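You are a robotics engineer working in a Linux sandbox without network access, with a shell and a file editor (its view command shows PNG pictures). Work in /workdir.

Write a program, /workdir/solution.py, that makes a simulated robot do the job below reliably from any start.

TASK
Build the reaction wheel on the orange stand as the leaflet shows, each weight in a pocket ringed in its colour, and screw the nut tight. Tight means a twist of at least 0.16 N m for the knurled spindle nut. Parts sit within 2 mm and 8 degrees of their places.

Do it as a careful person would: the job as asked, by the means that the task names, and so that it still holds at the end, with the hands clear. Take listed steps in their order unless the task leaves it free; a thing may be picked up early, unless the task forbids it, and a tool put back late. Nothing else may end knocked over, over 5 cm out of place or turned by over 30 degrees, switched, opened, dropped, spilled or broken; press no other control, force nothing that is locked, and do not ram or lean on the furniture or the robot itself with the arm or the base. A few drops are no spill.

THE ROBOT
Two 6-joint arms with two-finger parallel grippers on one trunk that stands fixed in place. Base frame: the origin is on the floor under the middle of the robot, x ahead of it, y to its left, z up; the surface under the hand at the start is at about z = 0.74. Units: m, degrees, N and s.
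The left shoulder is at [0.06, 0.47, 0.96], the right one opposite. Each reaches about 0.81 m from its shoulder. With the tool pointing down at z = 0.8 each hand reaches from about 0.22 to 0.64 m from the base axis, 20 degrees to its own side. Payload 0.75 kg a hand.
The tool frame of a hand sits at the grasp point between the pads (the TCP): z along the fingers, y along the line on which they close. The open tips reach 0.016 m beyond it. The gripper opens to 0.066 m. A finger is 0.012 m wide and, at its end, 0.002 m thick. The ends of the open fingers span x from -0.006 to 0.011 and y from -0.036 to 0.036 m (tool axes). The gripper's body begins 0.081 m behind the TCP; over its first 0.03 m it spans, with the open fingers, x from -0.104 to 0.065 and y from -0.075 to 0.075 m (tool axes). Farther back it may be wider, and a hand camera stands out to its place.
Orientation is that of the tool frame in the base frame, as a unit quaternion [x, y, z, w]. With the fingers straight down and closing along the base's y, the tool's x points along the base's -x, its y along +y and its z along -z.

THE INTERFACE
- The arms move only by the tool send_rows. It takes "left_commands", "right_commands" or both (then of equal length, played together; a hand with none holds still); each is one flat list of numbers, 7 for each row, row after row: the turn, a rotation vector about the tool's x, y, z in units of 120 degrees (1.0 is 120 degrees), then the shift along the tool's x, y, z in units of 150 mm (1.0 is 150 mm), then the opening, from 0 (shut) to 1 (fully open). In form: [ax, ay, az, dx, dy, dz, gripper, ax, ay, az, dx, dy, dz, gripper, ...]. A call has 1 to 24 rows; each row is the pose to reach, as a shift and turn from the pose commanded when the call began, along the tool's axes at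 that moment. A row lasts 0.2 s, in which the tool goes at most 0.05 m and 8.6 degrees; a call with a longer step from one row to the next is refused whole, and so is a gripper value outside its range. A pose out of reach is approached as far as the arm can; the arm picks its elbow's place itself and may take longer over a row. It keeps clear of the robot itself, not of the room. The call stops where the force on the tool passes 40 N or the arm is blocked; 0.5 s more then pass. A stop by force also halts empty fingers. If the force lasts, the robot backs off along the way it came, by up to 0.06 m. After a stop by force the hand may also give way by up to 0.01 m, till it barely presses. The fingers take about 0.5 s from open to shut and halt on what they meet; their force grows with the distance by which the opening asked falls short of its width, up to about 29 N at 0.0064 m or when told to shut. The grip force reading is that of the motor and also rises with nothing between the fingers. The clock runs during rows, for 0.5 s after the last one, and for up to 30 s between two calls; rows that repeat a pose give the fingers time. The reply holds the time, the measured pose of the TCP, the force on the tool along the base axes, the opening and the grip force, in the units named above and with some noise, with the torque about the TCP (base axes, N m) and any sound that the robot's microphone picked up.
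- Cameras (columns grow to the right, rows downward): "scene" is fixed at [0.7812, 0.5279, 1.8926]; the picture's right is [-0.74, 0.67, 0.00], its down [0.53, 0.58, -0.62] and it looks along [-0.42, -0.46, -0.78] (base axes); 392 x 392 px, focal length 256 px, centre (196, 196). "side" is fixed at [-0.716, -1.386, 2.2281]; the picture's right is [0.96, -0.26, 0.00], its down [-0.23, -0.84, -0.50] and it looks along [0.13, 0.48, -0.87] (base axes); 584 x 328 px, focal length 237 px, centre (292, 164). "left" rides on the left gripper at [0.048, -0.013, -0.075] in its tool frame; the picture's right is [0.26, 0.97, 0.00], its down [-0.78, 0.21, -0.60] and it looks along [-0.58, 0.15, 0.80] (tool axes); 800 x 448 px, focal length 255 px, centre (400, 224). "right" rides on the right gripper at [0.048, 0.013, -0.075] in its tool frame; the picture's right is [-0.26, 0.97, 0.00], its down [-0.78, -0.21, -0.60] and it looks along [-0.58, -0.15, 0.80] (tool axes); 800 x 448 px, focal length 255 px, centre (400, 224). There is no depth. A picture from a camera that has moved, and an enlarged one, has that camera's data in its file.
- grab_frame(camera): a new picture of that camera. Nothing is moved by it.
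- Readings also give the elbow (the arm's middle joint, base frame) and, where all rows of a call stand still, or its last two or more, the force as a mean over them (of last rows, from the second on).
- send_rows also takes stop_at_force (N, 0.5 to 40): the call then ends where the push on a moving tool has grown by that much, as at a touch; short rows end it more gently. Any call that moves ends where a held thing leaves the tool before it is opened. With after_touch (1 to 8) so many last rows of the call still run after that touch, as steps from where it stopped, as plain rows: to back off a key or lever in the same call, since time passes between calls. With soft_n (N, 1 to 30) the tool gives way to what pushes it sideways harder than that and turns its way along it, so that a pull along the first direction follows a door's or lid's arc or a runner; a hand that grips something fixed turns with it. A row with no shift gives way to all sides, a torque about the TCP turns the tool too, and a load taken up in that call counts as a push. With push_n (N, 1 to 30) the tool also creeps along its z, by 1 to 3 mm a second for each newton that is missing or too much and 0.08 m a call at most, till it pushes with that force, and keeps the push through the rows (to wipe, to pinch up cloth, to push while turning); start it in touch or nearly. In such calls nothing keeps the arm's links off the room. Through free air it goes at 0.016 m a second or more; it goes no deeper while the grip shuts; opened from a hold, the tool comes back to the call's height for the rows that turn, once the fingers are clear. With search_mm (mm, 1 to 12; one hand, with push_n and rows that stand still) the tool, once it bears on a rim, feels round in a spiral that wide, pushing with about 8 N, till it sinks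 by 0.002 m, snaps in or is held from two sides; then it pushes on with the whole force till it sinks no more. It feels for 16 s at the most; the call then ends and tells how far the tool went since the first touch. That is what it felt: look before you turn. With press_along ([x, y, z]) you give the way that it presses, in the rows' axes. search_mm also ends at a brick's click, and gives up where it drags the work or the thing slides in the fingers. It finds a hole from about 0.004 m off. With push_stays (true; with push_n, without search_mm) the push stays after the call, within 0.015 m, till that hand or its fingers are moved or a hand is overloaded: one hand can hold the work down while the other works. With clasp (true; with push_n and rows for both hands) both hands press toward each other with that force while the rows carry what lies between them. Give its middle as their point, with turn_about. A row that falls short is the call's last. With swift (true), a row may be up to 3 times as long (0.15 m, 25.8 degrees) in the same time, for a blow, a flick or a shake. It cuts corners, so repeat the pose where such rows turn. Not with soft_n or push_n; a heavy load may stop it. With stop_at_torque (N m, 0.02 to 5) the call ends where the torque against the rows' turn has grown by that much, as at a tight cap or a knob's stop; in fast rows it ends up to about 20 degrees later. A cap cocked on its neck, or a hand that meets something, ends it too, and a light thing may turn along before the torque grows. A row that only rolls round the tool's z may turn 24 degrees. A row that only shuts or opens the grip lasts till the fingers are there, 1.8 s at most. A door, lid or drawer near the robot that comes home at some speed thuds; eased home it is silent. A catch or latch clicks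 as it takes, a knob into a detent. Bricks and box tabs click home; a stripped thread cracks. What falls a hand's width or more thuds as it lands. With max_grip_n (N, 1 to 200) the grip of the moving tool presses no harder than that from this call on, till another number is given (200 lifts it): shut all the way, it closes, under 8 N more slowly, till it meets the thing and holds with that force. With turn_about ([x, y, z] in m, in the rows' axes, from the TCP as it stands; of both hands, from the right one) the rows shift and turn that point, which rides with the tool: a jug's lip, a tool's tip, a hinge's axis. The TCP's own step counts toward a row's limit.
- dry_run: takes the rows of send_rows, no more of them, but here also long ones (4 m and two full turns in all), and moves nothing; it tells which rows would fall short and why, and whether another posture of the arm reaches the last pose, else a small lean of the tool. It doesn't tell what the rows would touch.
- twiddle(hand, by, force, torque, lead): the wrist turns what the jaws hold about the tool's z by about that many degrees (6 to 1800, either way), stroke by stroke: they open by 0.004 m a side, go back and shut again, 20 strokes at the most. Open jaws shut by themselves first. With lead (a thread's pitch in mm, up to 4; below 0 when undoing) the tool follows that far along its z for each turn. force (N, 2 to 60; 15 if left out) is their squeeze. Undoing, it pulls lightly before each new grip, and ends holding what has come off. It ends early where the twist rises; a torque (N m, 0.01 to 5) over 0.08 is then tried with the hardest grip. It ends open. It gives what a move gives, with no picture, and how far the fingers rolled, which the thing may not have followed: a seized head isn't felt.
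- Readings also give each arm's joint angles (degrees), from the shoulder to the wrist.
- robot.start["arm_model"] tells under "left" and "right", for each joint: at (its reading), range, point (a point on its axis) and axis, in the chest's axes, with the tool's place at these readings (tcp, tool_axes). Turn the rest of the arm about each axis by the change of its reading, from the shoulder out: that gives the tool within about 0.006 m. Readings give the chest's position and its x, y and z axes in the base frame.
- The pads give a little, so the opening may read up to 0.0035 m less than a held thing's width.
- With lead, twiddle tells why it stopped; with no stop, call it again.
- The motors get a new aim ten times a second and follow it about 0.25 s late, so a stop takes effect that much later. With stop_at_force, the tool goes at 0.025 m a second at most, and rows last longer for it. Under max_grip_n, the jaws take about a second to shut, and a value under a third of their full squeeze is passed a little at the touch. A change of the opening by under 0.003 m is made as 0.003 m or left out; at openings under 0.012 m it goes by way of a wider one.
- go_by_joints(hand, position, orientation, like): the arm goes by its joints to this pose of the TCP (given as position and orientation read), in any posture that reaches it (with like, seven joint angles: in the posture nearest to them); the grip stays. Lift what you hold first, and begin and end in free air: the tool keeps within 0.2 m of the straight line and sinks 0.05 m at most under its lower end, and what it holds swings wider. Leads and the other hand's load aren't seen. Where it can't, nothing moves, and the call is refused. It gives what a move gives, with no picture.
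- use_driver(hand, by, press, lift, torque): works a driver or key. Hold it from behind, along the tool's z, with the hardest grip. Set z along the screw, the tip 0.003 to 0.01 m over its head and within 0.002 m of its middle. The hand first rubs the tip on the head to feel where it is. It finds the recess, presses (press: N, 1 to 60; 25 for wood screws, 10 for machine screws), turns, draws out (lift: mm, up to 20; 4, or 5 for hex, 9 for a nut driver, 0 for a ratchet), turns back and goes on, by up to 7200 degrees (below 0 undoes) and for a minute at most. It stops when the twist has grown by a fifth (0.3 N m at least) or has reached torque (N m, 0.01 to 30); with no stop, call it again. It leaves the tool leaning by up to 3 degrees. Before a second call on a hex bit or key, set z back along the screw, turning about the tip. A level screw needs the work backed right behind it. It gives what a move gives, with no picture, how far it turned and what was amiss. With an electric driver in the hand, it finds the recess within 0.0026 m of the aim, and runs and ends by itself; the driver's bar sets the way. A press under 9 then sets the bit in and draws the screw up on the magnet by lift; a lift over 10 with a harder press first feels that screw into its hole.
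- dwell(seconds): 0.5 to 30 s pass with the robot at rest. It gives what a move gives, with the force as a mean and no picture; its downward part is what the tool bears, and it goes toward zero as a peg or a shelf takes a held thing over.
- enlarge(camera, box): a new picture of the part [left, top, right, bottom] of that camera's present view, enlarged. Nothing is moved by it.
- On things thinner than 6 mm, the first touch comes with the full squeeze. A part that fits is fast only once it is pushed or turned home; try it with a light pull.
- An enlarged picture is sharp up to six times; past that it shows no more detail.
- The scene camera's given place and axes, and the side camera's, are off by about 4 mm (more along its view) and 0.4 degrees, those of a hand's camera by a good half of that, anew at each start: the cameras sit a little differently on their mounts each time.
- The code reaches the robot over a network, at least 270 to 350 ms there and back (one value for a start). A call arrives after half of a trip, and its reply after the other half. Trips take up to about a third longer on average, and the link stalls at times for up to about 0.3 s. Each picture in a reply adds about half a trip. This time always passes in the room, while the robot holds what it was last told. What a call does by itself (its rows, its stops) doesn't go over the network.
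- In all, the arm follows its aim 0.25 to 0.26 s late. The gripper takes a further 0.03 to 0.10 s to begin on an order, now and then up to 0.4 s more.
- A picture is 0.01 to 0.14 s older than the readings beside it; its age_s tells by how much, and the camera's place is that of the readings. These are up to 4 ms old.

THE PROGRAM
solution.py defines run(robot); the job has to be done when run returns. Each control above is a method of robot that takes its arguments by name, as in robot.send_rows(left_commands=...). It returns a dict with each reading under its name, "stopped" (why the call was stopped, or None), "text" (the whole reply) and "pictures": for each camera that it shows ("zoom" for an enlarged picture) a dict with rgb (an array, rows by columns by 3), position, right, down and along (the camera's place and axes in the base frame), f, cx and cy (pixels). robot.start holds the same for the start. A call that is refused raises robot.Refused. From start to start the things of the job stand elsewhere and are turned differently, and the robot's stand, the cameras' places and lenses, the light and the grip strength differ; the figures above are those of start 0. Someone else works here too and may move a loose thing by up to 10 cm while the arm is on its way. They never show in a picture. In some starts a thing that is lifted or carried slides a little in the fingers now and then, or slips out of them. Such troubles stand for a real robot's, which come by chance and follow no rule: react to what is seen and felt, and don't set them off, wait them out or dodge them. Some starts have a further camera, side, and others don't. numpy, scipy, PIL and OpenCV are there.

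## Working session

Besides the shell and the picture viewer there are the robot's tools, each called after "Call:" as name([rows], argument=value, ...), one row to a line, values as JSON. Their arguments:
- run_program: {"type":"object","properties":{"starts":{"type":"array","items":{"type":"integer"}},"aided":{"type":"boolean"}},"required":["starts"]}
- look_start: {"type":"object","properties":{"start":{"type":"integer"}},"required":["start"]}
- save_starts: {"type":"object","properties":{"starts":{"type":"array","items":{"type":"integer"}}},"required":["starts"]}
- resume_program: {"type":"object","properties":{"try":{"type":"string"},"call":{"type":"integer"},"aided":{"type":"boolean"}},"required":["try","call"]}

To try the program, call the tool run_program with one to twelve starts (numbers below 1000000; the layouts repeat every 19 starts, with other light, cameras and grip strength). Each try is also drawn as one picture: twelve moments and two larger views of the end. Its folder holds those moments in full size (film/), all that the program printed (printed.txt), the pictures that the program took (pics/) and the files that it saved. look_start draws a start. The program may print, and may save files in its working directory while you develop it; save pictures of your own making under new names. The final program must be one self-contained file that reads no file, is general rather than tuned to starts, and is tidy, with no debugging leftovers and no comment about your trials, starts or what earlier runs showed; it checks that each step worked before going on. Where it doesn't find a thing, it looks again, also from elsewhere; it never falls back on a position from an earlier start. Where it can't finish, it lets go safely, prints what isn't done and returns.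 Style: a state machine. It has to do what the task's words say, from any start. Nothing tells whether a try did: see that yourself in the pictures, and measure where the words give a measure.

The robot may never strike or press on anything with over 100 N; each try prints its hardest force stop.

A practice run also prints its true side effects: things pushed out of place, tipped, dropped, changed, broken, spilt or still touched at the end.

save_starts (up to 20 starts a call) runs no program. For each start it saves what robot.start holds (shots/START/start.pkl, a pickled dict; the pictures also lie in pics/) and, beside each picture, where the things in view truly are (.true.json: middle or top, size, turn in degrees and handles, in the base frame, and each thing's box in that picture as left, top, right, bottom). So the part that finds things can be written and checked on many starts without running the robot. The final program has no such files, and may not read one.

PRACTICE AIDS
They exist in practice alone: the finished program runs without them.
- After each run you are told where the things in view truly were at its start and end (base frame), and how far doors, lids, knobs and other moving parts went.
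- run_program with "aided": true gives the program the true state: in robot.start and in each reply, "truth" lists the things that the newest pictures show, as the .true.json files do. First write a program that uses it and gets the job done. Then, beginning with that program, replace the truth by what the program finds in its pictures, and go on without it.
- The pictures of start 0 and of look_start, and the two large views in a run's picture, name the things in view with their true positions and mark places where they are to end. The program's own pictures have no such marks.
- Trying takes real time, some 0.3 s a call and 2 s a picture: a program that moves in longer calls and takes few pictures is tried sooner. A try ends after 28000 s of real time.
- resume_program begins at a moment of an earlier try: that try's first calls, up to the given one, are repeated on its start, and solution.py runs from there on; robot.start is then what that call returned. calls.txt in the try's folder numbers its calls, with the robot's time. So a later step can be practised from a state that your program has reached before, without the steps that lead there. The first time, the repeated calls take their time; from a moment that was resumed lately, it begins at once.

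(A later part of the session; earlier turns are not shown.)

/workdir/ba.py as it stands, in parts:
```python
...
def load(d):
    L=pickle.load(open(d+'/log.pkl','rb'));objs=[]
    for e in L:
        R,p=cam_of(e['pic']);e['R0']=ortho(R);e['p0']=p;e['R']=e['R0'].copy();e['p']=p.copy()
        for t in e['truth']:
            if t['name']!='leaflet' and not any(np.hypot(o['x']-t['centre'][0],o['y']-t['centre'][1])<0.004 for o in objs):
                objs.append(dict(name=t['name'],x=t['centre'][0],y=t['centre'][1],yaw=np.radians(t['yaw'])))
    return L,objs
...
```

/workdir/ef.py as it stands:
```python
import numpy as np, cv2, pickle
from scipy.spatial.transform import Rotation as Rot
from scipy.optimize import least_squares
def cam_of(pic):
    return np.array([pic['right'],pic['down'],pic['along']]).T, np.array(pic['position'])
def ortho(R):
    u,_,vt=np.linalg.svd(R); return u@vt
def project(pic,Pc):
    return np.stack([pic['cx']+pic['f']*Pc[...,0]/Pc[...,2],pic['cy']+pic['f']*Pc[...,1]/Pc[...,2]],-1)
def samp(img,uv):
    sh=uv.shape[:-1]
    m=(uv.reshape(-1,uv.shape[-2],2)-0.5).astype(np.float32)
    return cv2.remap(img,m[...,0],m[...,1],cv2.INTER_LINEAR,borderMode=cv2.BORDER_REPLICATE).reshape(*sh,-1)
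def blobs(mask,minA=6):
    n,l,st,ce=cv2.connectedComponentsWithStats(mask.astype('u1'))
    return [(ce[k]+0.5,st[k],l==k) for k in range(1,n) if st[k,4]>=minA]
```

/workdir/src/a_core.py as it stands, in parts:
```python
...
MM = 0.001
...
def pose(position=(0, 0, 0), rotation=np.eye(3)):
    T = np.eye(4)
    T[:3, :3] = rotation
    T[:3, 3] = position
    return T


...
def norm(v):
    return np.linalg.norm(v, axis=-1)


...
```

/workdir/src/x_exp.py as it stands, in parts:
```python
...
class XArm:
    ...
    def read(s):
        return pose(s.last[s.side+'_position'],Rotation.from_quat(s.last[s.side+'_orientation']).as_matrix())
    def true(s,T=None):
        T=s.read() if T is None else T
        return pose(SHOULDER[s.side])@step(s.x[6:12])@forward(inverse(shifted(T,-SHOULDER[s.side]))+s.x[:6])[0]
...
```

View /workdir/tmp/m.png

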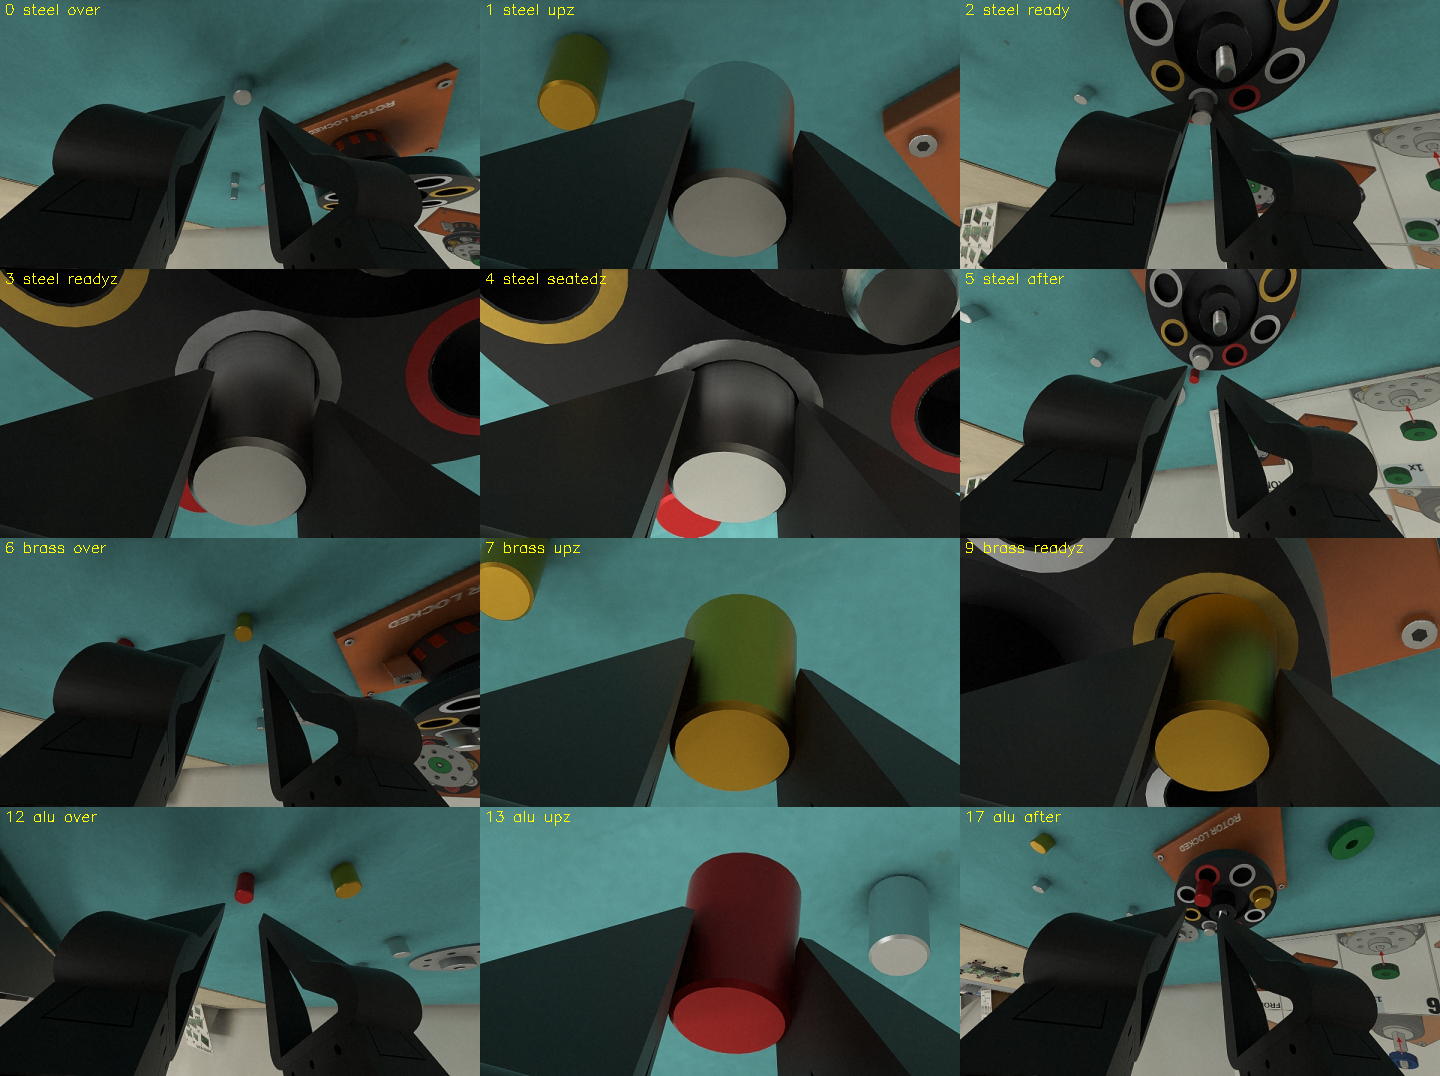

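View /workdir/tmp/m_a.png

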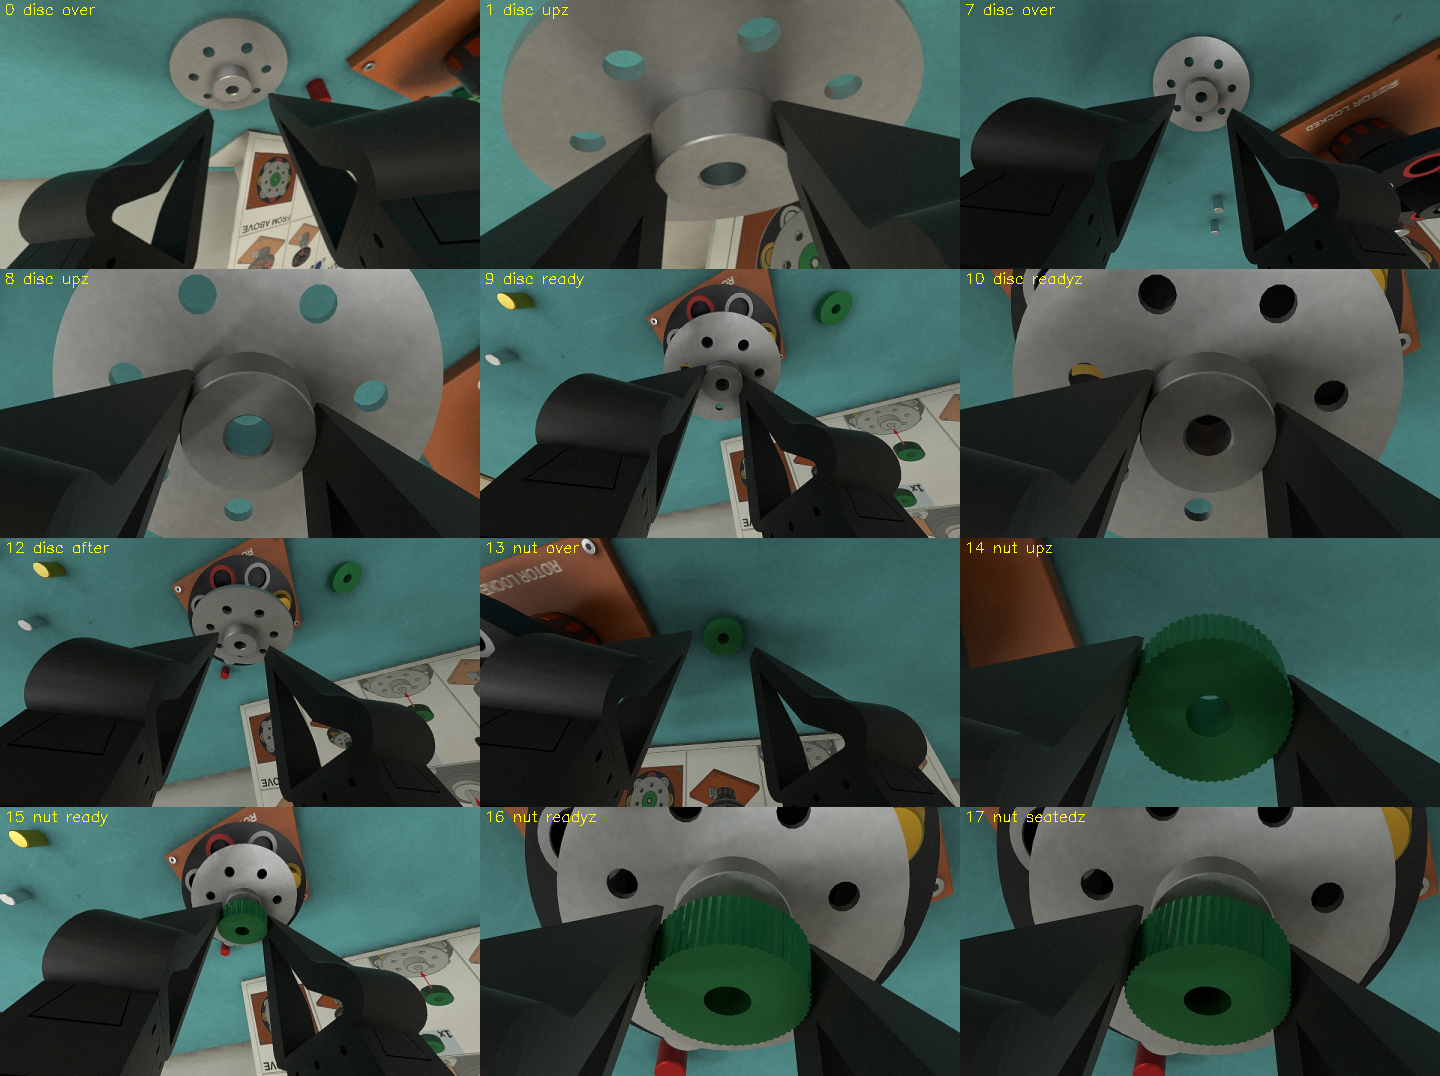

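Call:
save_starts(starts=[19,20,21,22,23,24,25,26,27,28,29,30,31,32,33,34,35,36,37])

```text
shots/19: start.pkl, pics/000_scene.true.json, pics/000_right.true.json, pics/000_left.true.json, pics/000_side.true.json
shots/20: start.pkl, pics/000_scene.true.json, pics/000_right.true.json, pics/000_left.true.json, pics/000_side.true.json
shots/21: start.pkl, pics/000_scene.true.json, pics/000_right.true.json, pics/000_left.true.json, pics/000_side.true.json
shots/22: start.pkl, pics/000_scene.true.json, pics/000_right.true.json, pics/000_left.true.json, pics/000_side.true.json
shots/23: start.pkl, pics/000_scene.true.json, pics/000_right.true.json, pics/000_left.true.json, pics/000_side.true.json
shots/24: start.pkl, pics/000_scene.true.json, pics/000_right.true.json, pics/000_left.true.json, pics/000_side.true.json
shots/25: start.pkl, pics/000_scene.true.json, pics/000_right.true.json, pics/000_left.true.json, pics/000_side.true.json
shots/26: start.pkl, pics/000_scene.true.json, pics/000_right.true.json, pics/000_left.true.json, pics/000_side.true.json
shots/27: start.pkl, pics/000_scene.true.json, pics/000_right.true.json, pics/000_left.true.json, pics/000_side.true.json
shots/28: start.pkl, pics/000_scene.true.json, pics/000_right.true.json, pics/000_left.true.json, pics/000_side.true.json
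shots/29: start.pkl, pics/000_scene.true.json, pics/000_right.true.json, pics/000_left.true.json, pics/000_side.true.json
shots/30: start.pkl, pics/000_scene.true.json, pics/000_right.true.json, pics/000_left.true.json, pics/000_side.true.json
shots/31: start.pkl, pics/000_scene.true.json, pics/000_right.true.json, pics/000_left.true.json, pics/000_side.true.json
shots/32: start.pkl, pics/000_scene.true.json, pics/000_right.true.json, pics/000_left.true.json, pics/000_side.true.json
shots/33: start.pkl, pics/000_scene.true.json, pics/000_right.true.json, pics/000_left.true.json, pics/000_side.true.json
shots/34: start.pkl, pics/000_scene.true.json, pics/000_right.true.json, pics/000_left.true.json, pics/000_side.true.json
shots/35: start.pkl, pics/000_scene.true.json, pics/000_right.true.json, pics/000_left.true.json, pics/000_side.true.json
shots/36: start.pkl, pics/000_scene.true.json, pics/000_right.true.json, pics/000_left.true.json, pics/000_side.true.json
shots/37: start.pkl, pics/000_scene.true.json, pics/000_right.true.json, pics/000_left.true.json, pics/000_side.true.json
```

```bash
cd /workdir; python3 - <<'E'
import pickle,numpy as np,cv2
from ef import *
np.set_printoptions(precision=2,suppress=True,linewidth=170)
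D,G=pickle.load(open('tmp/ba3.pkl','rb'))
top={'spacer':(0.0095,0.010),'brass':(0.002,0.02),'steel':(0.002,0.02),'alumi':(0.002,0.02),'clamp':(0.034,0.003),'knurl':(0.009,0.015),'stand':(0.045,0.009),'pocke':(0.048,0.012)}
for s in D:
  L,objs=D[s]
  for side in ('left','right'):
    tb=[];C={}
    for e in L:
        if e['side']!=side or e['q'][0]<40:continue
        im=e['pic']['rgb'].astype('f');m=(im[...,1]>im[...,0]*1.25)&(im[...,2]>im[...,1]*0.75)&(im[...,1]>50)
        t=np.median(im[m],0);tb.append([t[0]/t[1],t[2]/t[1],t[1]])
        for o in objs:
            k=[k for k in top if o['name'].startswith(k)][0];r,z=top[k];a=np.arange(12)*np.pi/6
            P=np.c_[o['x']+r*np.cos(a),o['y']+r*np.sin(a),0*a+0.74+z];Pc=(P-e['p'])@e['R']
            if Pc[:,2].min()<0.05 or np.linalg.norm(Pc[0])>0.35:continue
            uv=project(e['pic'],Pc)
            if uv[:,1].max()>135 or uv.min()<3 or uv[:,0].max()>797:continue
            c=np.median(samp(im,uv[None])[0],0)/t
            C.setdefault(k,[]).append([np.log(c[0]/c[1]),np.log(c[2]/c[1]),np.log(c.max())])
    print(s,side,'table',np.mean(tb,0),np.std(tb,0))
    for k,v in C.items():print('    ',k,len(v),*np.percentile(v,[5,50,95],axis=0).T)
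E
```

```text
0 left table [  0.57   0.97 110.74] [0.   0.   7.38]
     brass 19 [0.56 0.8  0.85] [-1.28 -0.98 -0.49] [0.66 1.   1.27]
     steel 17 [0.53 0.55 0.58] [-0.05 -0.01  0.02] [0.69 1.01 1.24]
     knurl 12 [-0.5  -0.49 -0.42] [-0.64 -0.61 -0.57] [-0.3  -0.23  0.  ]
     stand 5 [1.02 1.1  1.14] [-0.53 -0.45 -0.44] [0.51 0.6  0.63]
     alumi 4 [1.48 1.64 1.93] [-0.05 -0.    0.03] [0.75 0.87 0.97]
0 right table [  0.6    0.95 145.92] [0.01 0.   8.87]
     brass 15 [0.71 0.8  0.83] [-1.27 -1.06 -0.51] [0.41 0.51 0.77]
     steel 15 [0.48 0.53 0.55] [-0.07 -0.05 -0.01] [0.33 0.58 0.78]
     alumi 2 [1.16 1.57 1.97] [-0.07 -0.04 -0.  ] [0.61 0.62 0.63]
     knurl 1 [-0.28 -0.28 -0.28] [-0.53 -0.53 -0.53] [-0.33 -0.33 -0.33]
3 left table [  0.61   0.93 141.4 ] [ 0.    0.01 10.48]
     alumi 26 [1.15 1.76 1.96] [-0.04  0.02  0.04] [0.62 0.9  1.07]
     steel 15 [0.49 0.5  0.54] [-0.04  0.01  0.07] [0.61 1.   1.08]
     stand 2 [1.06 1.08 1.11] [-0.57 -0.52 -0.47] [0.53 0.57 0.61]
     knurl 2 [-0.47 -0.46 -0.46] [-0.6 -0.6 -0.6] [-0.19 -0.19 -0.18]
     spacer 2 [-0.1  -0.09 -0.08] [0.54 0.54 0.55] [-0.05 -0.04 -0.03]
     brass 3 [0.77 0.77 0.77] [-1.11 -1.06 -0.95] [0.72 0.84 0.99]
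3 right table [  0.61   0.94 125.42] [0.   0.   8.45]
     alumi 11 [1.85 2.07 2.13] [-0.05 -0.01  0.01] [0.56 0.65 0.69]
     brass 7 [0.79 0.82 0.83] [-1.33 -1.3  -1.01] [0.46 0.58 0.89]
     steel 18 [0.45 0.54 0.56] [-0.07 -0.06 -0.03] [0.22 0.5  0.71]
     spacer 5 [-0.09  0.05  0.08] [0.43 0.46 0.52] [-0.14 -0.12 -0.09]
     stand 2 [1.12 1.13 1.13] [-0.63 -0.63 -0.62] [0.57 0.58 0.59]
5 left table [  0.6    0.99 121.74] [0.   0.   7.24]
     knurl 11 [-0.51 -0.49 -0.43] [-0.63 -0.61 -0.6 ] [-0.27 -0.24 -0.23]
     stand 4 [1.08 1.09 1.11] [-0.56 -0.49 -0.41] [0.54 0.57 0.59]
     steel 13 [0.51 0.54 0.55] [-0.06 -0.03 -0.01] [0.61 0.77 1.17]
     brass 6 [0.58 0.81 0.83] [-1.27 -1.17 -0.73] [0.65 0.77 1.08]
     alumi 2 [1.73 1.87 2.01] [-0.05 -0.01  0.03] [0.68 0.75 0.83]
     spacer 6 [-0.02 -0.01  0.03] [0.5  0.52 0.52] [0.15 0.31 0.34]
5 right table [  0.59   1.   133.42] [0.   0.   6.51]
     alumi 7 [1.92 1.98 2.06] [-0.01 -0.    0.01] [0.67 0.68 0.77]
     brass 8 [0.76 0.82 0.83] [-1.25 -1.18 -0.79] [0.44 0.52 0.82]
     steel 16 [0.54 0.54 0.55] [-0.07 -0.05 -0.01] [0.5  0.62 0.81]
     spacer 3 [-0.03  0.07  0.08] [0.45 0.45 0.49] [-0.11 -0.11 -0.08]
```

```bash
cd /workdir; python3 - <<'E'
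import pickle,numpy as np,cv2,json,glob
from PIL import Image
np.set_printoptions(precision=3,suppress=True,linewidth=170)
ims=[]
def objs(s):
    o={}
    for f in glob.glob(f'shots/{s}/pics/*.true.json'):
        J=json.load(open(f));J=J['things'] if isinstance(J,dict) and 'things' in J else J
        for t in J:o[(t['name'][:5],*t['centre'])]=t
    return o
for s in range(38):
    st=pickle.load(open(f'shots/{s}/start.pkl','rb'));p=st['pictures']['left'];im=p['rgb'].astype('f')
    m=(im[...,1]>im[...,0]*1.25)&(im[...,2]>im[...,1]*0.75)&(im[...,1]>50);t=np.median(im[m],0)
    if s>=19:
        a,b=objs(s),objs(s-19)
        print(s,t,round(p['f'],1),round(st['pictures']['right']['f'],1),p['cx'],p['cy'],'same',len(set(a)&set(b)),len(a),len(b),np.array(st['chest position']),np.array(st['arm_model']['left']['joints'][0]['point']) if 'joints' in st['arm_model']['left'] else '',np.array(st['left_position']))
        ims.append(cv2.resize(p['rgb'],None,fx=0.45,fy=0.45,interpolation=cv2.INTER_AREA))
ims.append(ims[0]*0)
Image.fromarray(np.vstack([np.hstack(ims[i*4:i*4+4]) for i in range(5)])).save('tmp/m.png')
print(st['arm_model']['left'])
E
```

```text
19 [ 65. 105.  94.] 254.7 254.7 400.0 224.0 same 11 13 11 [-0.   -0.    0.96]  [0.413 0.294 1.05 ]
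20 [ 73. 122. 113.] 254.7 254.7 400.0 224.0 same 11 12 11 [ 0.   -0.    0.96]  [0.346 0.235 1.078]
21 [ 65. 109. 107.] 254.7 254.7 400.0 224.0 same 9 10 11 [-0.    0.    0.96]  [0.382 0.169 0.991]
22 [ 64. 100.  87.] 254.7 254.7 400.0 224.0 same 11 11 11 [ 0.   -0.    0.96]  [0.299 0.188 1.081]
23 [ 65. 104.  96.] 254.7 254.7 400.0 224.0 same 12 13 12 [-0.    0.    0.96]  [0.327 0.134 0.991]
24 [ 71. 116. 108.] 254.7 254.7 400.0 224.0 same 11 13 12 [-0.    0.    0.96]  [0.378 0.175 0.991]
25 [ 85. 143. 141.] 254.7 254.7 400.0 224.0 same 12 12 12 [-0.    0.    0.96]  [0.377 0.25  1.016]
26 [ 66. 110. 104.] 254.7 254.7 400.0 224.0 same 9 12 11 [0.   0.   0.96]  [0.344 0.238 1.019]
27 [ 76. 130. 123.] 254.7 254.7 400.0 224.0 same 12 12 12 [-0.    0.    0.96]  [0.303 0.182 1.068]
28 [ 94. 144. 133.] 254.7 254.7 400.0 224.0 same 8 12 12 [-0.    0.    0.96]  [0.358 0.213 1.029]
29 [ 99. 149. 139.] 254.7 254.7 400.0 224.0 same 12 12 12 [ 0.   -0.    0.96]  [0.356 0.218 1.059]
30 [ 62. 109. 108.] 254.7 254.7 400.0 224.0 same 12 12 12 [-0.    0.    0.96]  [0.315 0.16  1.07 ]
31 [ 65. 119. 118.] 254.7 254.7 400.0 224.0 same 10 12 13 [-0.    0.    0.96]  [0.32  0.149 1.014]
32 [ 87. 146. 142.] 254.7 254.7 400.0 224.0 same 12 13 12 [0.   0.   0.96]  [0.37  0.195 1.035]
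33 [ 65. 111. 106.] 254.7 254.7 400.0 224.0 same 12 12 12 [0.   0.   0.96]  [0.33  0.126 1.03 ]
34 [ 90. 148. 138.] 254.7 254.7 400.0 224.0 same 12 12 12 [-0.   -0.    0.96]  [0.312 0.166 1.077]
35 [ 68. 111.  97.] 254.7 254.7 400.0 224.0 same 10 12 13 [0.   0.   0.96]  [0.337 0.247 1.031]
36 [ 85. 138. 132.] 254.7 254.7 400.0 224.0 same 11 11 11 [ 0.   -0.    0.96]  [0.314 0.162 1.035]
37 [ 65. 115. 114.] 254.7 254.7 400.0 224.0 same 11 11 13 [-0.    0.    0.96]  [0.286 0.209 1.119]
{'at': [49.2, -1.1, 0.0, 80.16, -0.13, 101.72, 49.03], 'range': [[-175.0, 175.0], [-104.0, 70.0], [0.0, 0.0], [2.0, 178.0], [-175.0, 175.0], [-105.0, 126.0], [-175.0, 175.0]], 'point': [[0.06, 0.47, -0.048], [0.06, 0.47, 0.0], [0.06, 0.47, 0.0], [0.0951, 0.4293, 0.3011], [0.2234, 0.2806, 0.3391], [0.2876, 0.2063, 0.358], [0.2868, 0.2076, 0.2533]], 'axis': [[0.0, 0.0, -1.0], [0.757, 0.6534, 0.0], [0.0, 0.0, 0.0], [0.757, 0.6534, 0.0], [-0.6415, 0.7433, -0.1898], [0.7568, 0.6537, 0.0023], [0.0072, -0.0118, 0.9999]], 'slides': [False, False, False, False, False, False, False], 'tcp': [0.2862, 0.2087, 0.1583], 'tool_axes': [[-1.0, 0.0018, 0.0064], [0.0019, 0.9999, 0.0118], [-0.0064, 0.0118, -0.9999]]}
```

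View /workdir/tmp/m.png

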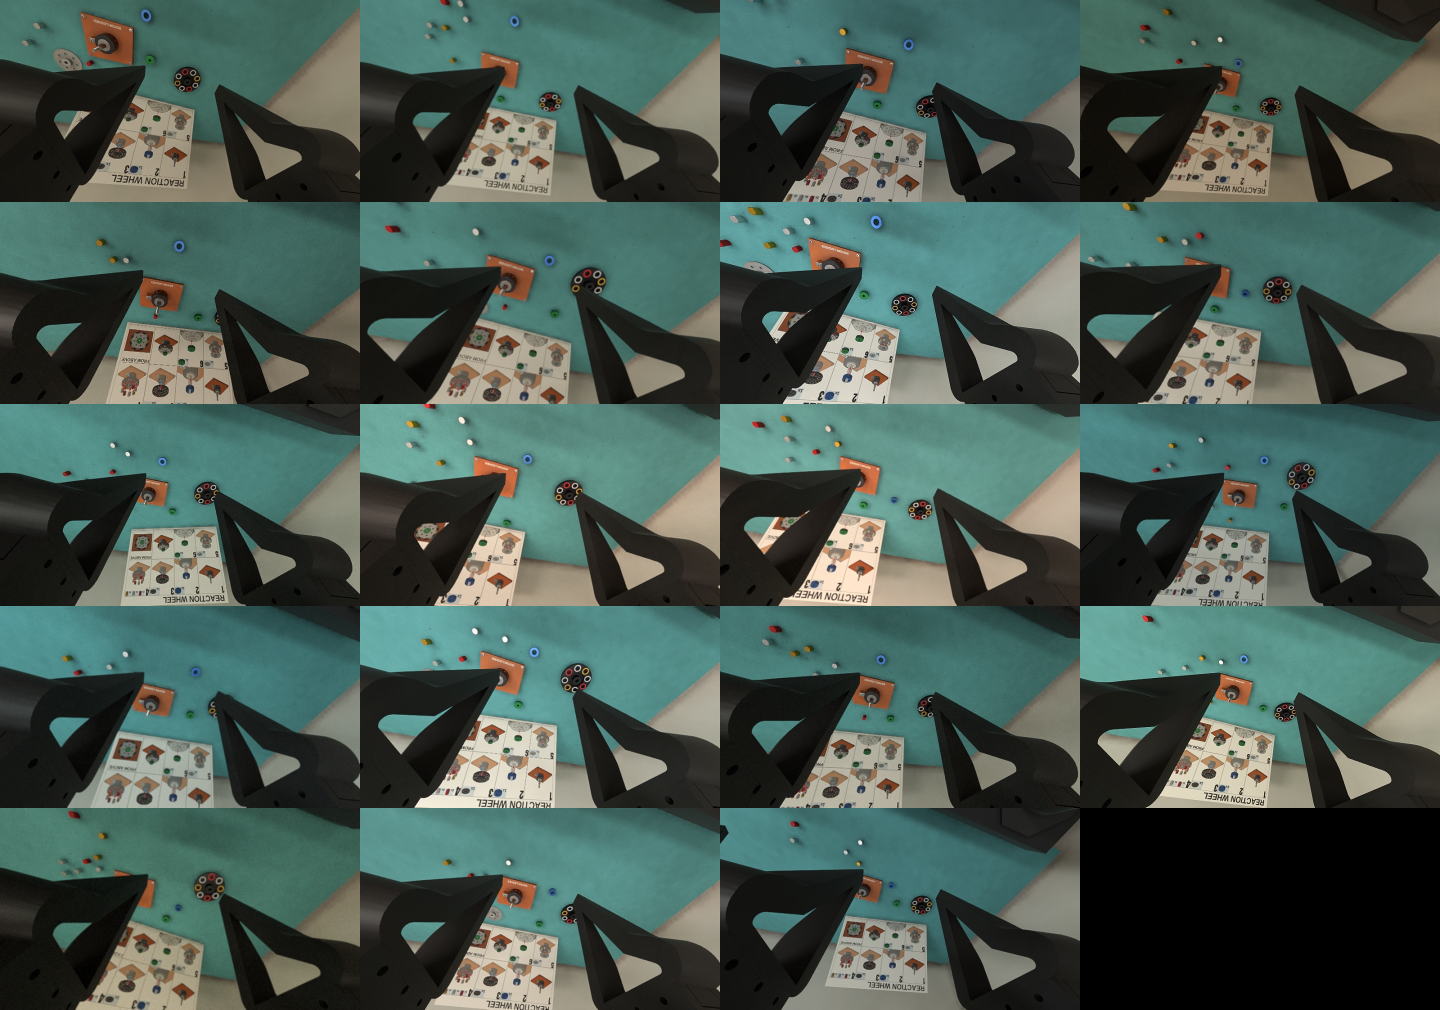

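```bash
cd /workdir; python3 - <<'E'
import pickle,numpy as np,cv2
from PIL import Image
L=pickle.load(open('runs/007_start0/log.pkl','rb'))
for i in range(14):print(i,L[i]['tag'],L[i]['read'][L[i]['side']+'_finger_gap'],L[i]['pic']['f'],L[i]['pic']['cx'],L[i]['pic']['cy'])
g=lambda im:(255*(im/255.)**0.6).astype('u1')
Image.fromarray(np.vstack([np.hstack([g(L[i]['pic']['rgb']) for i in r]) for r in ((0,1),(3,4),(5,6))])).save('tmp/m.png')
E
```

```text
0 finger 0.066 254.7 400.0 224.0
1 fingerz 0.066 845.2 400.0 371.7
2 finger 0.0461 254.7 400.0 224.0
3 finger 0.0259 254.7 400.0 224.0
4 fingerz 0.0259 845.2 400.0 371.7
5 finger 0.013 254.7 400.0 224.0
6 finger 0.0 254.7 400.0 224.0
7 finger 0.066 254.7 400.0 224.0
8 fingerz 0.066 845.2 400.0 371.7
9 finger 0.0461 254.7 400.0 224.0
10 finger 0.0259 254.7 400.0 224.0
11 fingerz 0.0259 845.2 400.0 371.7
12 finger 0.013 254.7 400.0 224.0
13 finger 0.0 254.7 400.0 224.0
```

View /workdir/tmp/m.png

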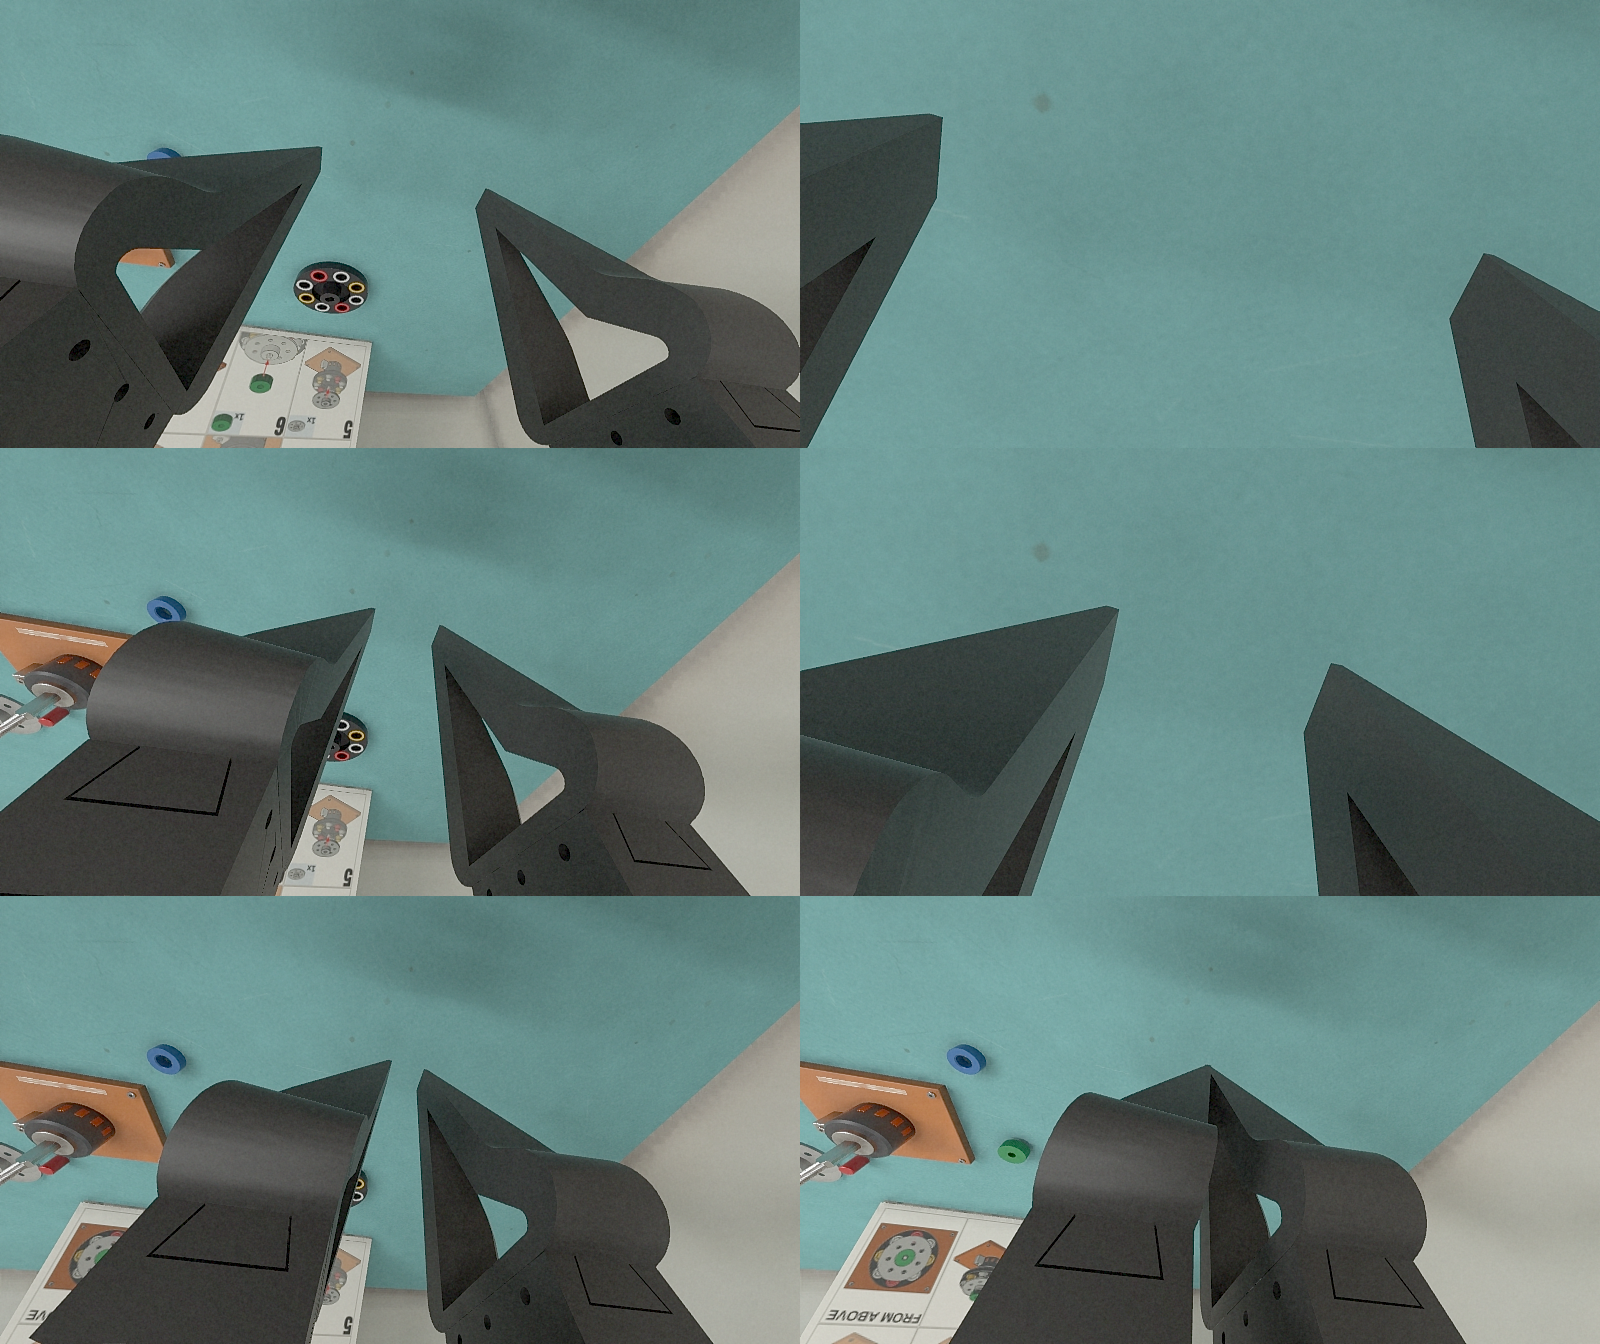

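```bash
cd /workdir; cat > tmp/f1.py <<'E'
exec(open('src/a_core.py').read())
import pickle
np.set_printoptions(precision=1,suppress=True,linewidth=170)
M=pose([0.0477,-0.0129,-0.0748],Rotation.from_euler('ZX',[90-14.87,-36.65],degrees=True).as_matrix())
def bp(u,v,y):
    d=M[:3,:3]@[(u-400)/254.7,(v-224)/254.7,1];t=(y*MM-M[1,3])/d[1];return (M[:3,3]+t*d)/MM
for u,v in [(322,148),(321,173),(200,397),(180,413),(215,192),(150,175),(90,210),(75,265),(80,300),(155,447)]:print('L',u,v,bp(u,v,-33))
for u,v in [(485,189),(476,208),(520,425),(545,445),(592,272),(660,280),(700,305),(711,345),(700,380)]:print('R',u,v,bp(u,v,33))
def tri(obs,s):
    A=[];b=[]
    for u,v,g in obs:
        d=M[:3,:3]@[(u-400)/254.7,(v-224)/254.7,1];d/=norm(d);Pm=np.eye(3)-np.outer(d,d);A.append(Pm);b.append(Pm@(M[:3,3]-[0,s*g/2*MM,0]))
    return np.linalg.lstsq(np.vstack(A),np.concatenate(b),rcond=None)[0]/MM
print('knuckle top outer L',tri([(170,174,25.9),(228,185,13),(287,197,0)],-1))
print('knuckle low outer L',tri([(90,290,25.9),(160,300,13),(235,312,0)],-1))
print('tipL',tri([(322,148,66),(375,161,25.9),(391,165,13)],-1),'tipR',tri([(485,189,66),(439,178,25.9),(424,174,13)],1))
print('knuckle R',tri([(740,292,66),(650,268,25.9),(615,266,13),(585,259,0)],1),tri([(702,373,25.9),(665,365,13),(622,355,0)],1))
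print('blade L',tri([(110,162,66),(245,186,25.9),(280,192,13),(322,203,0)],-1))
E
python3 tmp/f1.py
```

```text
L 322 148 [  6.  -33.   21.7]
L 321 173 [ -5.9 -33.   23.9]
L 200 397 [ -8.6 -33.  -57.7]
L 180 413 [ -4.5 -33.  -61.1]
L 215 192 [ 24.4 -33.  -44.1]
L 150 175 [ 31.3 -33.  -52.7]
L 90 210 [ 31.2 -33.  -58.6]
L 75 265 [ 27.9 -33.  -61.2]
L 80 300 [ 25.  -33.  -62.2]
L 155 447 [ -3.  -33.  -65.4]
R 485 189 [ 8.2 33.  15.9]
R 476 208 [-0.7 33.  15.1]
R 520 425 [-15.9  33.  -55.1]
R 545 445 [ -9.7  33.  -60. ]
R 592 272 [ 21.3  33.  -40.4]
R 660 280 [ 28.9  33.  -48.8]
R 700 305 [ 30.1  33.  -54.1]
R 711 345 [ 27.4  33.  -58.2]
R 700 380 [ 23.4  33.  -60.7]
knuckle top outer L [ 28.6 -22.2 -47.9]
knuckle low outer L [ 21.5 -23.4 -59.3]
tipL [ 7.4  0.7 18.4] tipR [ 7.1  1.2 18.3]
knuckle R [ 27.5  23.1 -45.1] [ 23.  23. -59.]
blade L [ 20.6 -20.5 -36. ]
```

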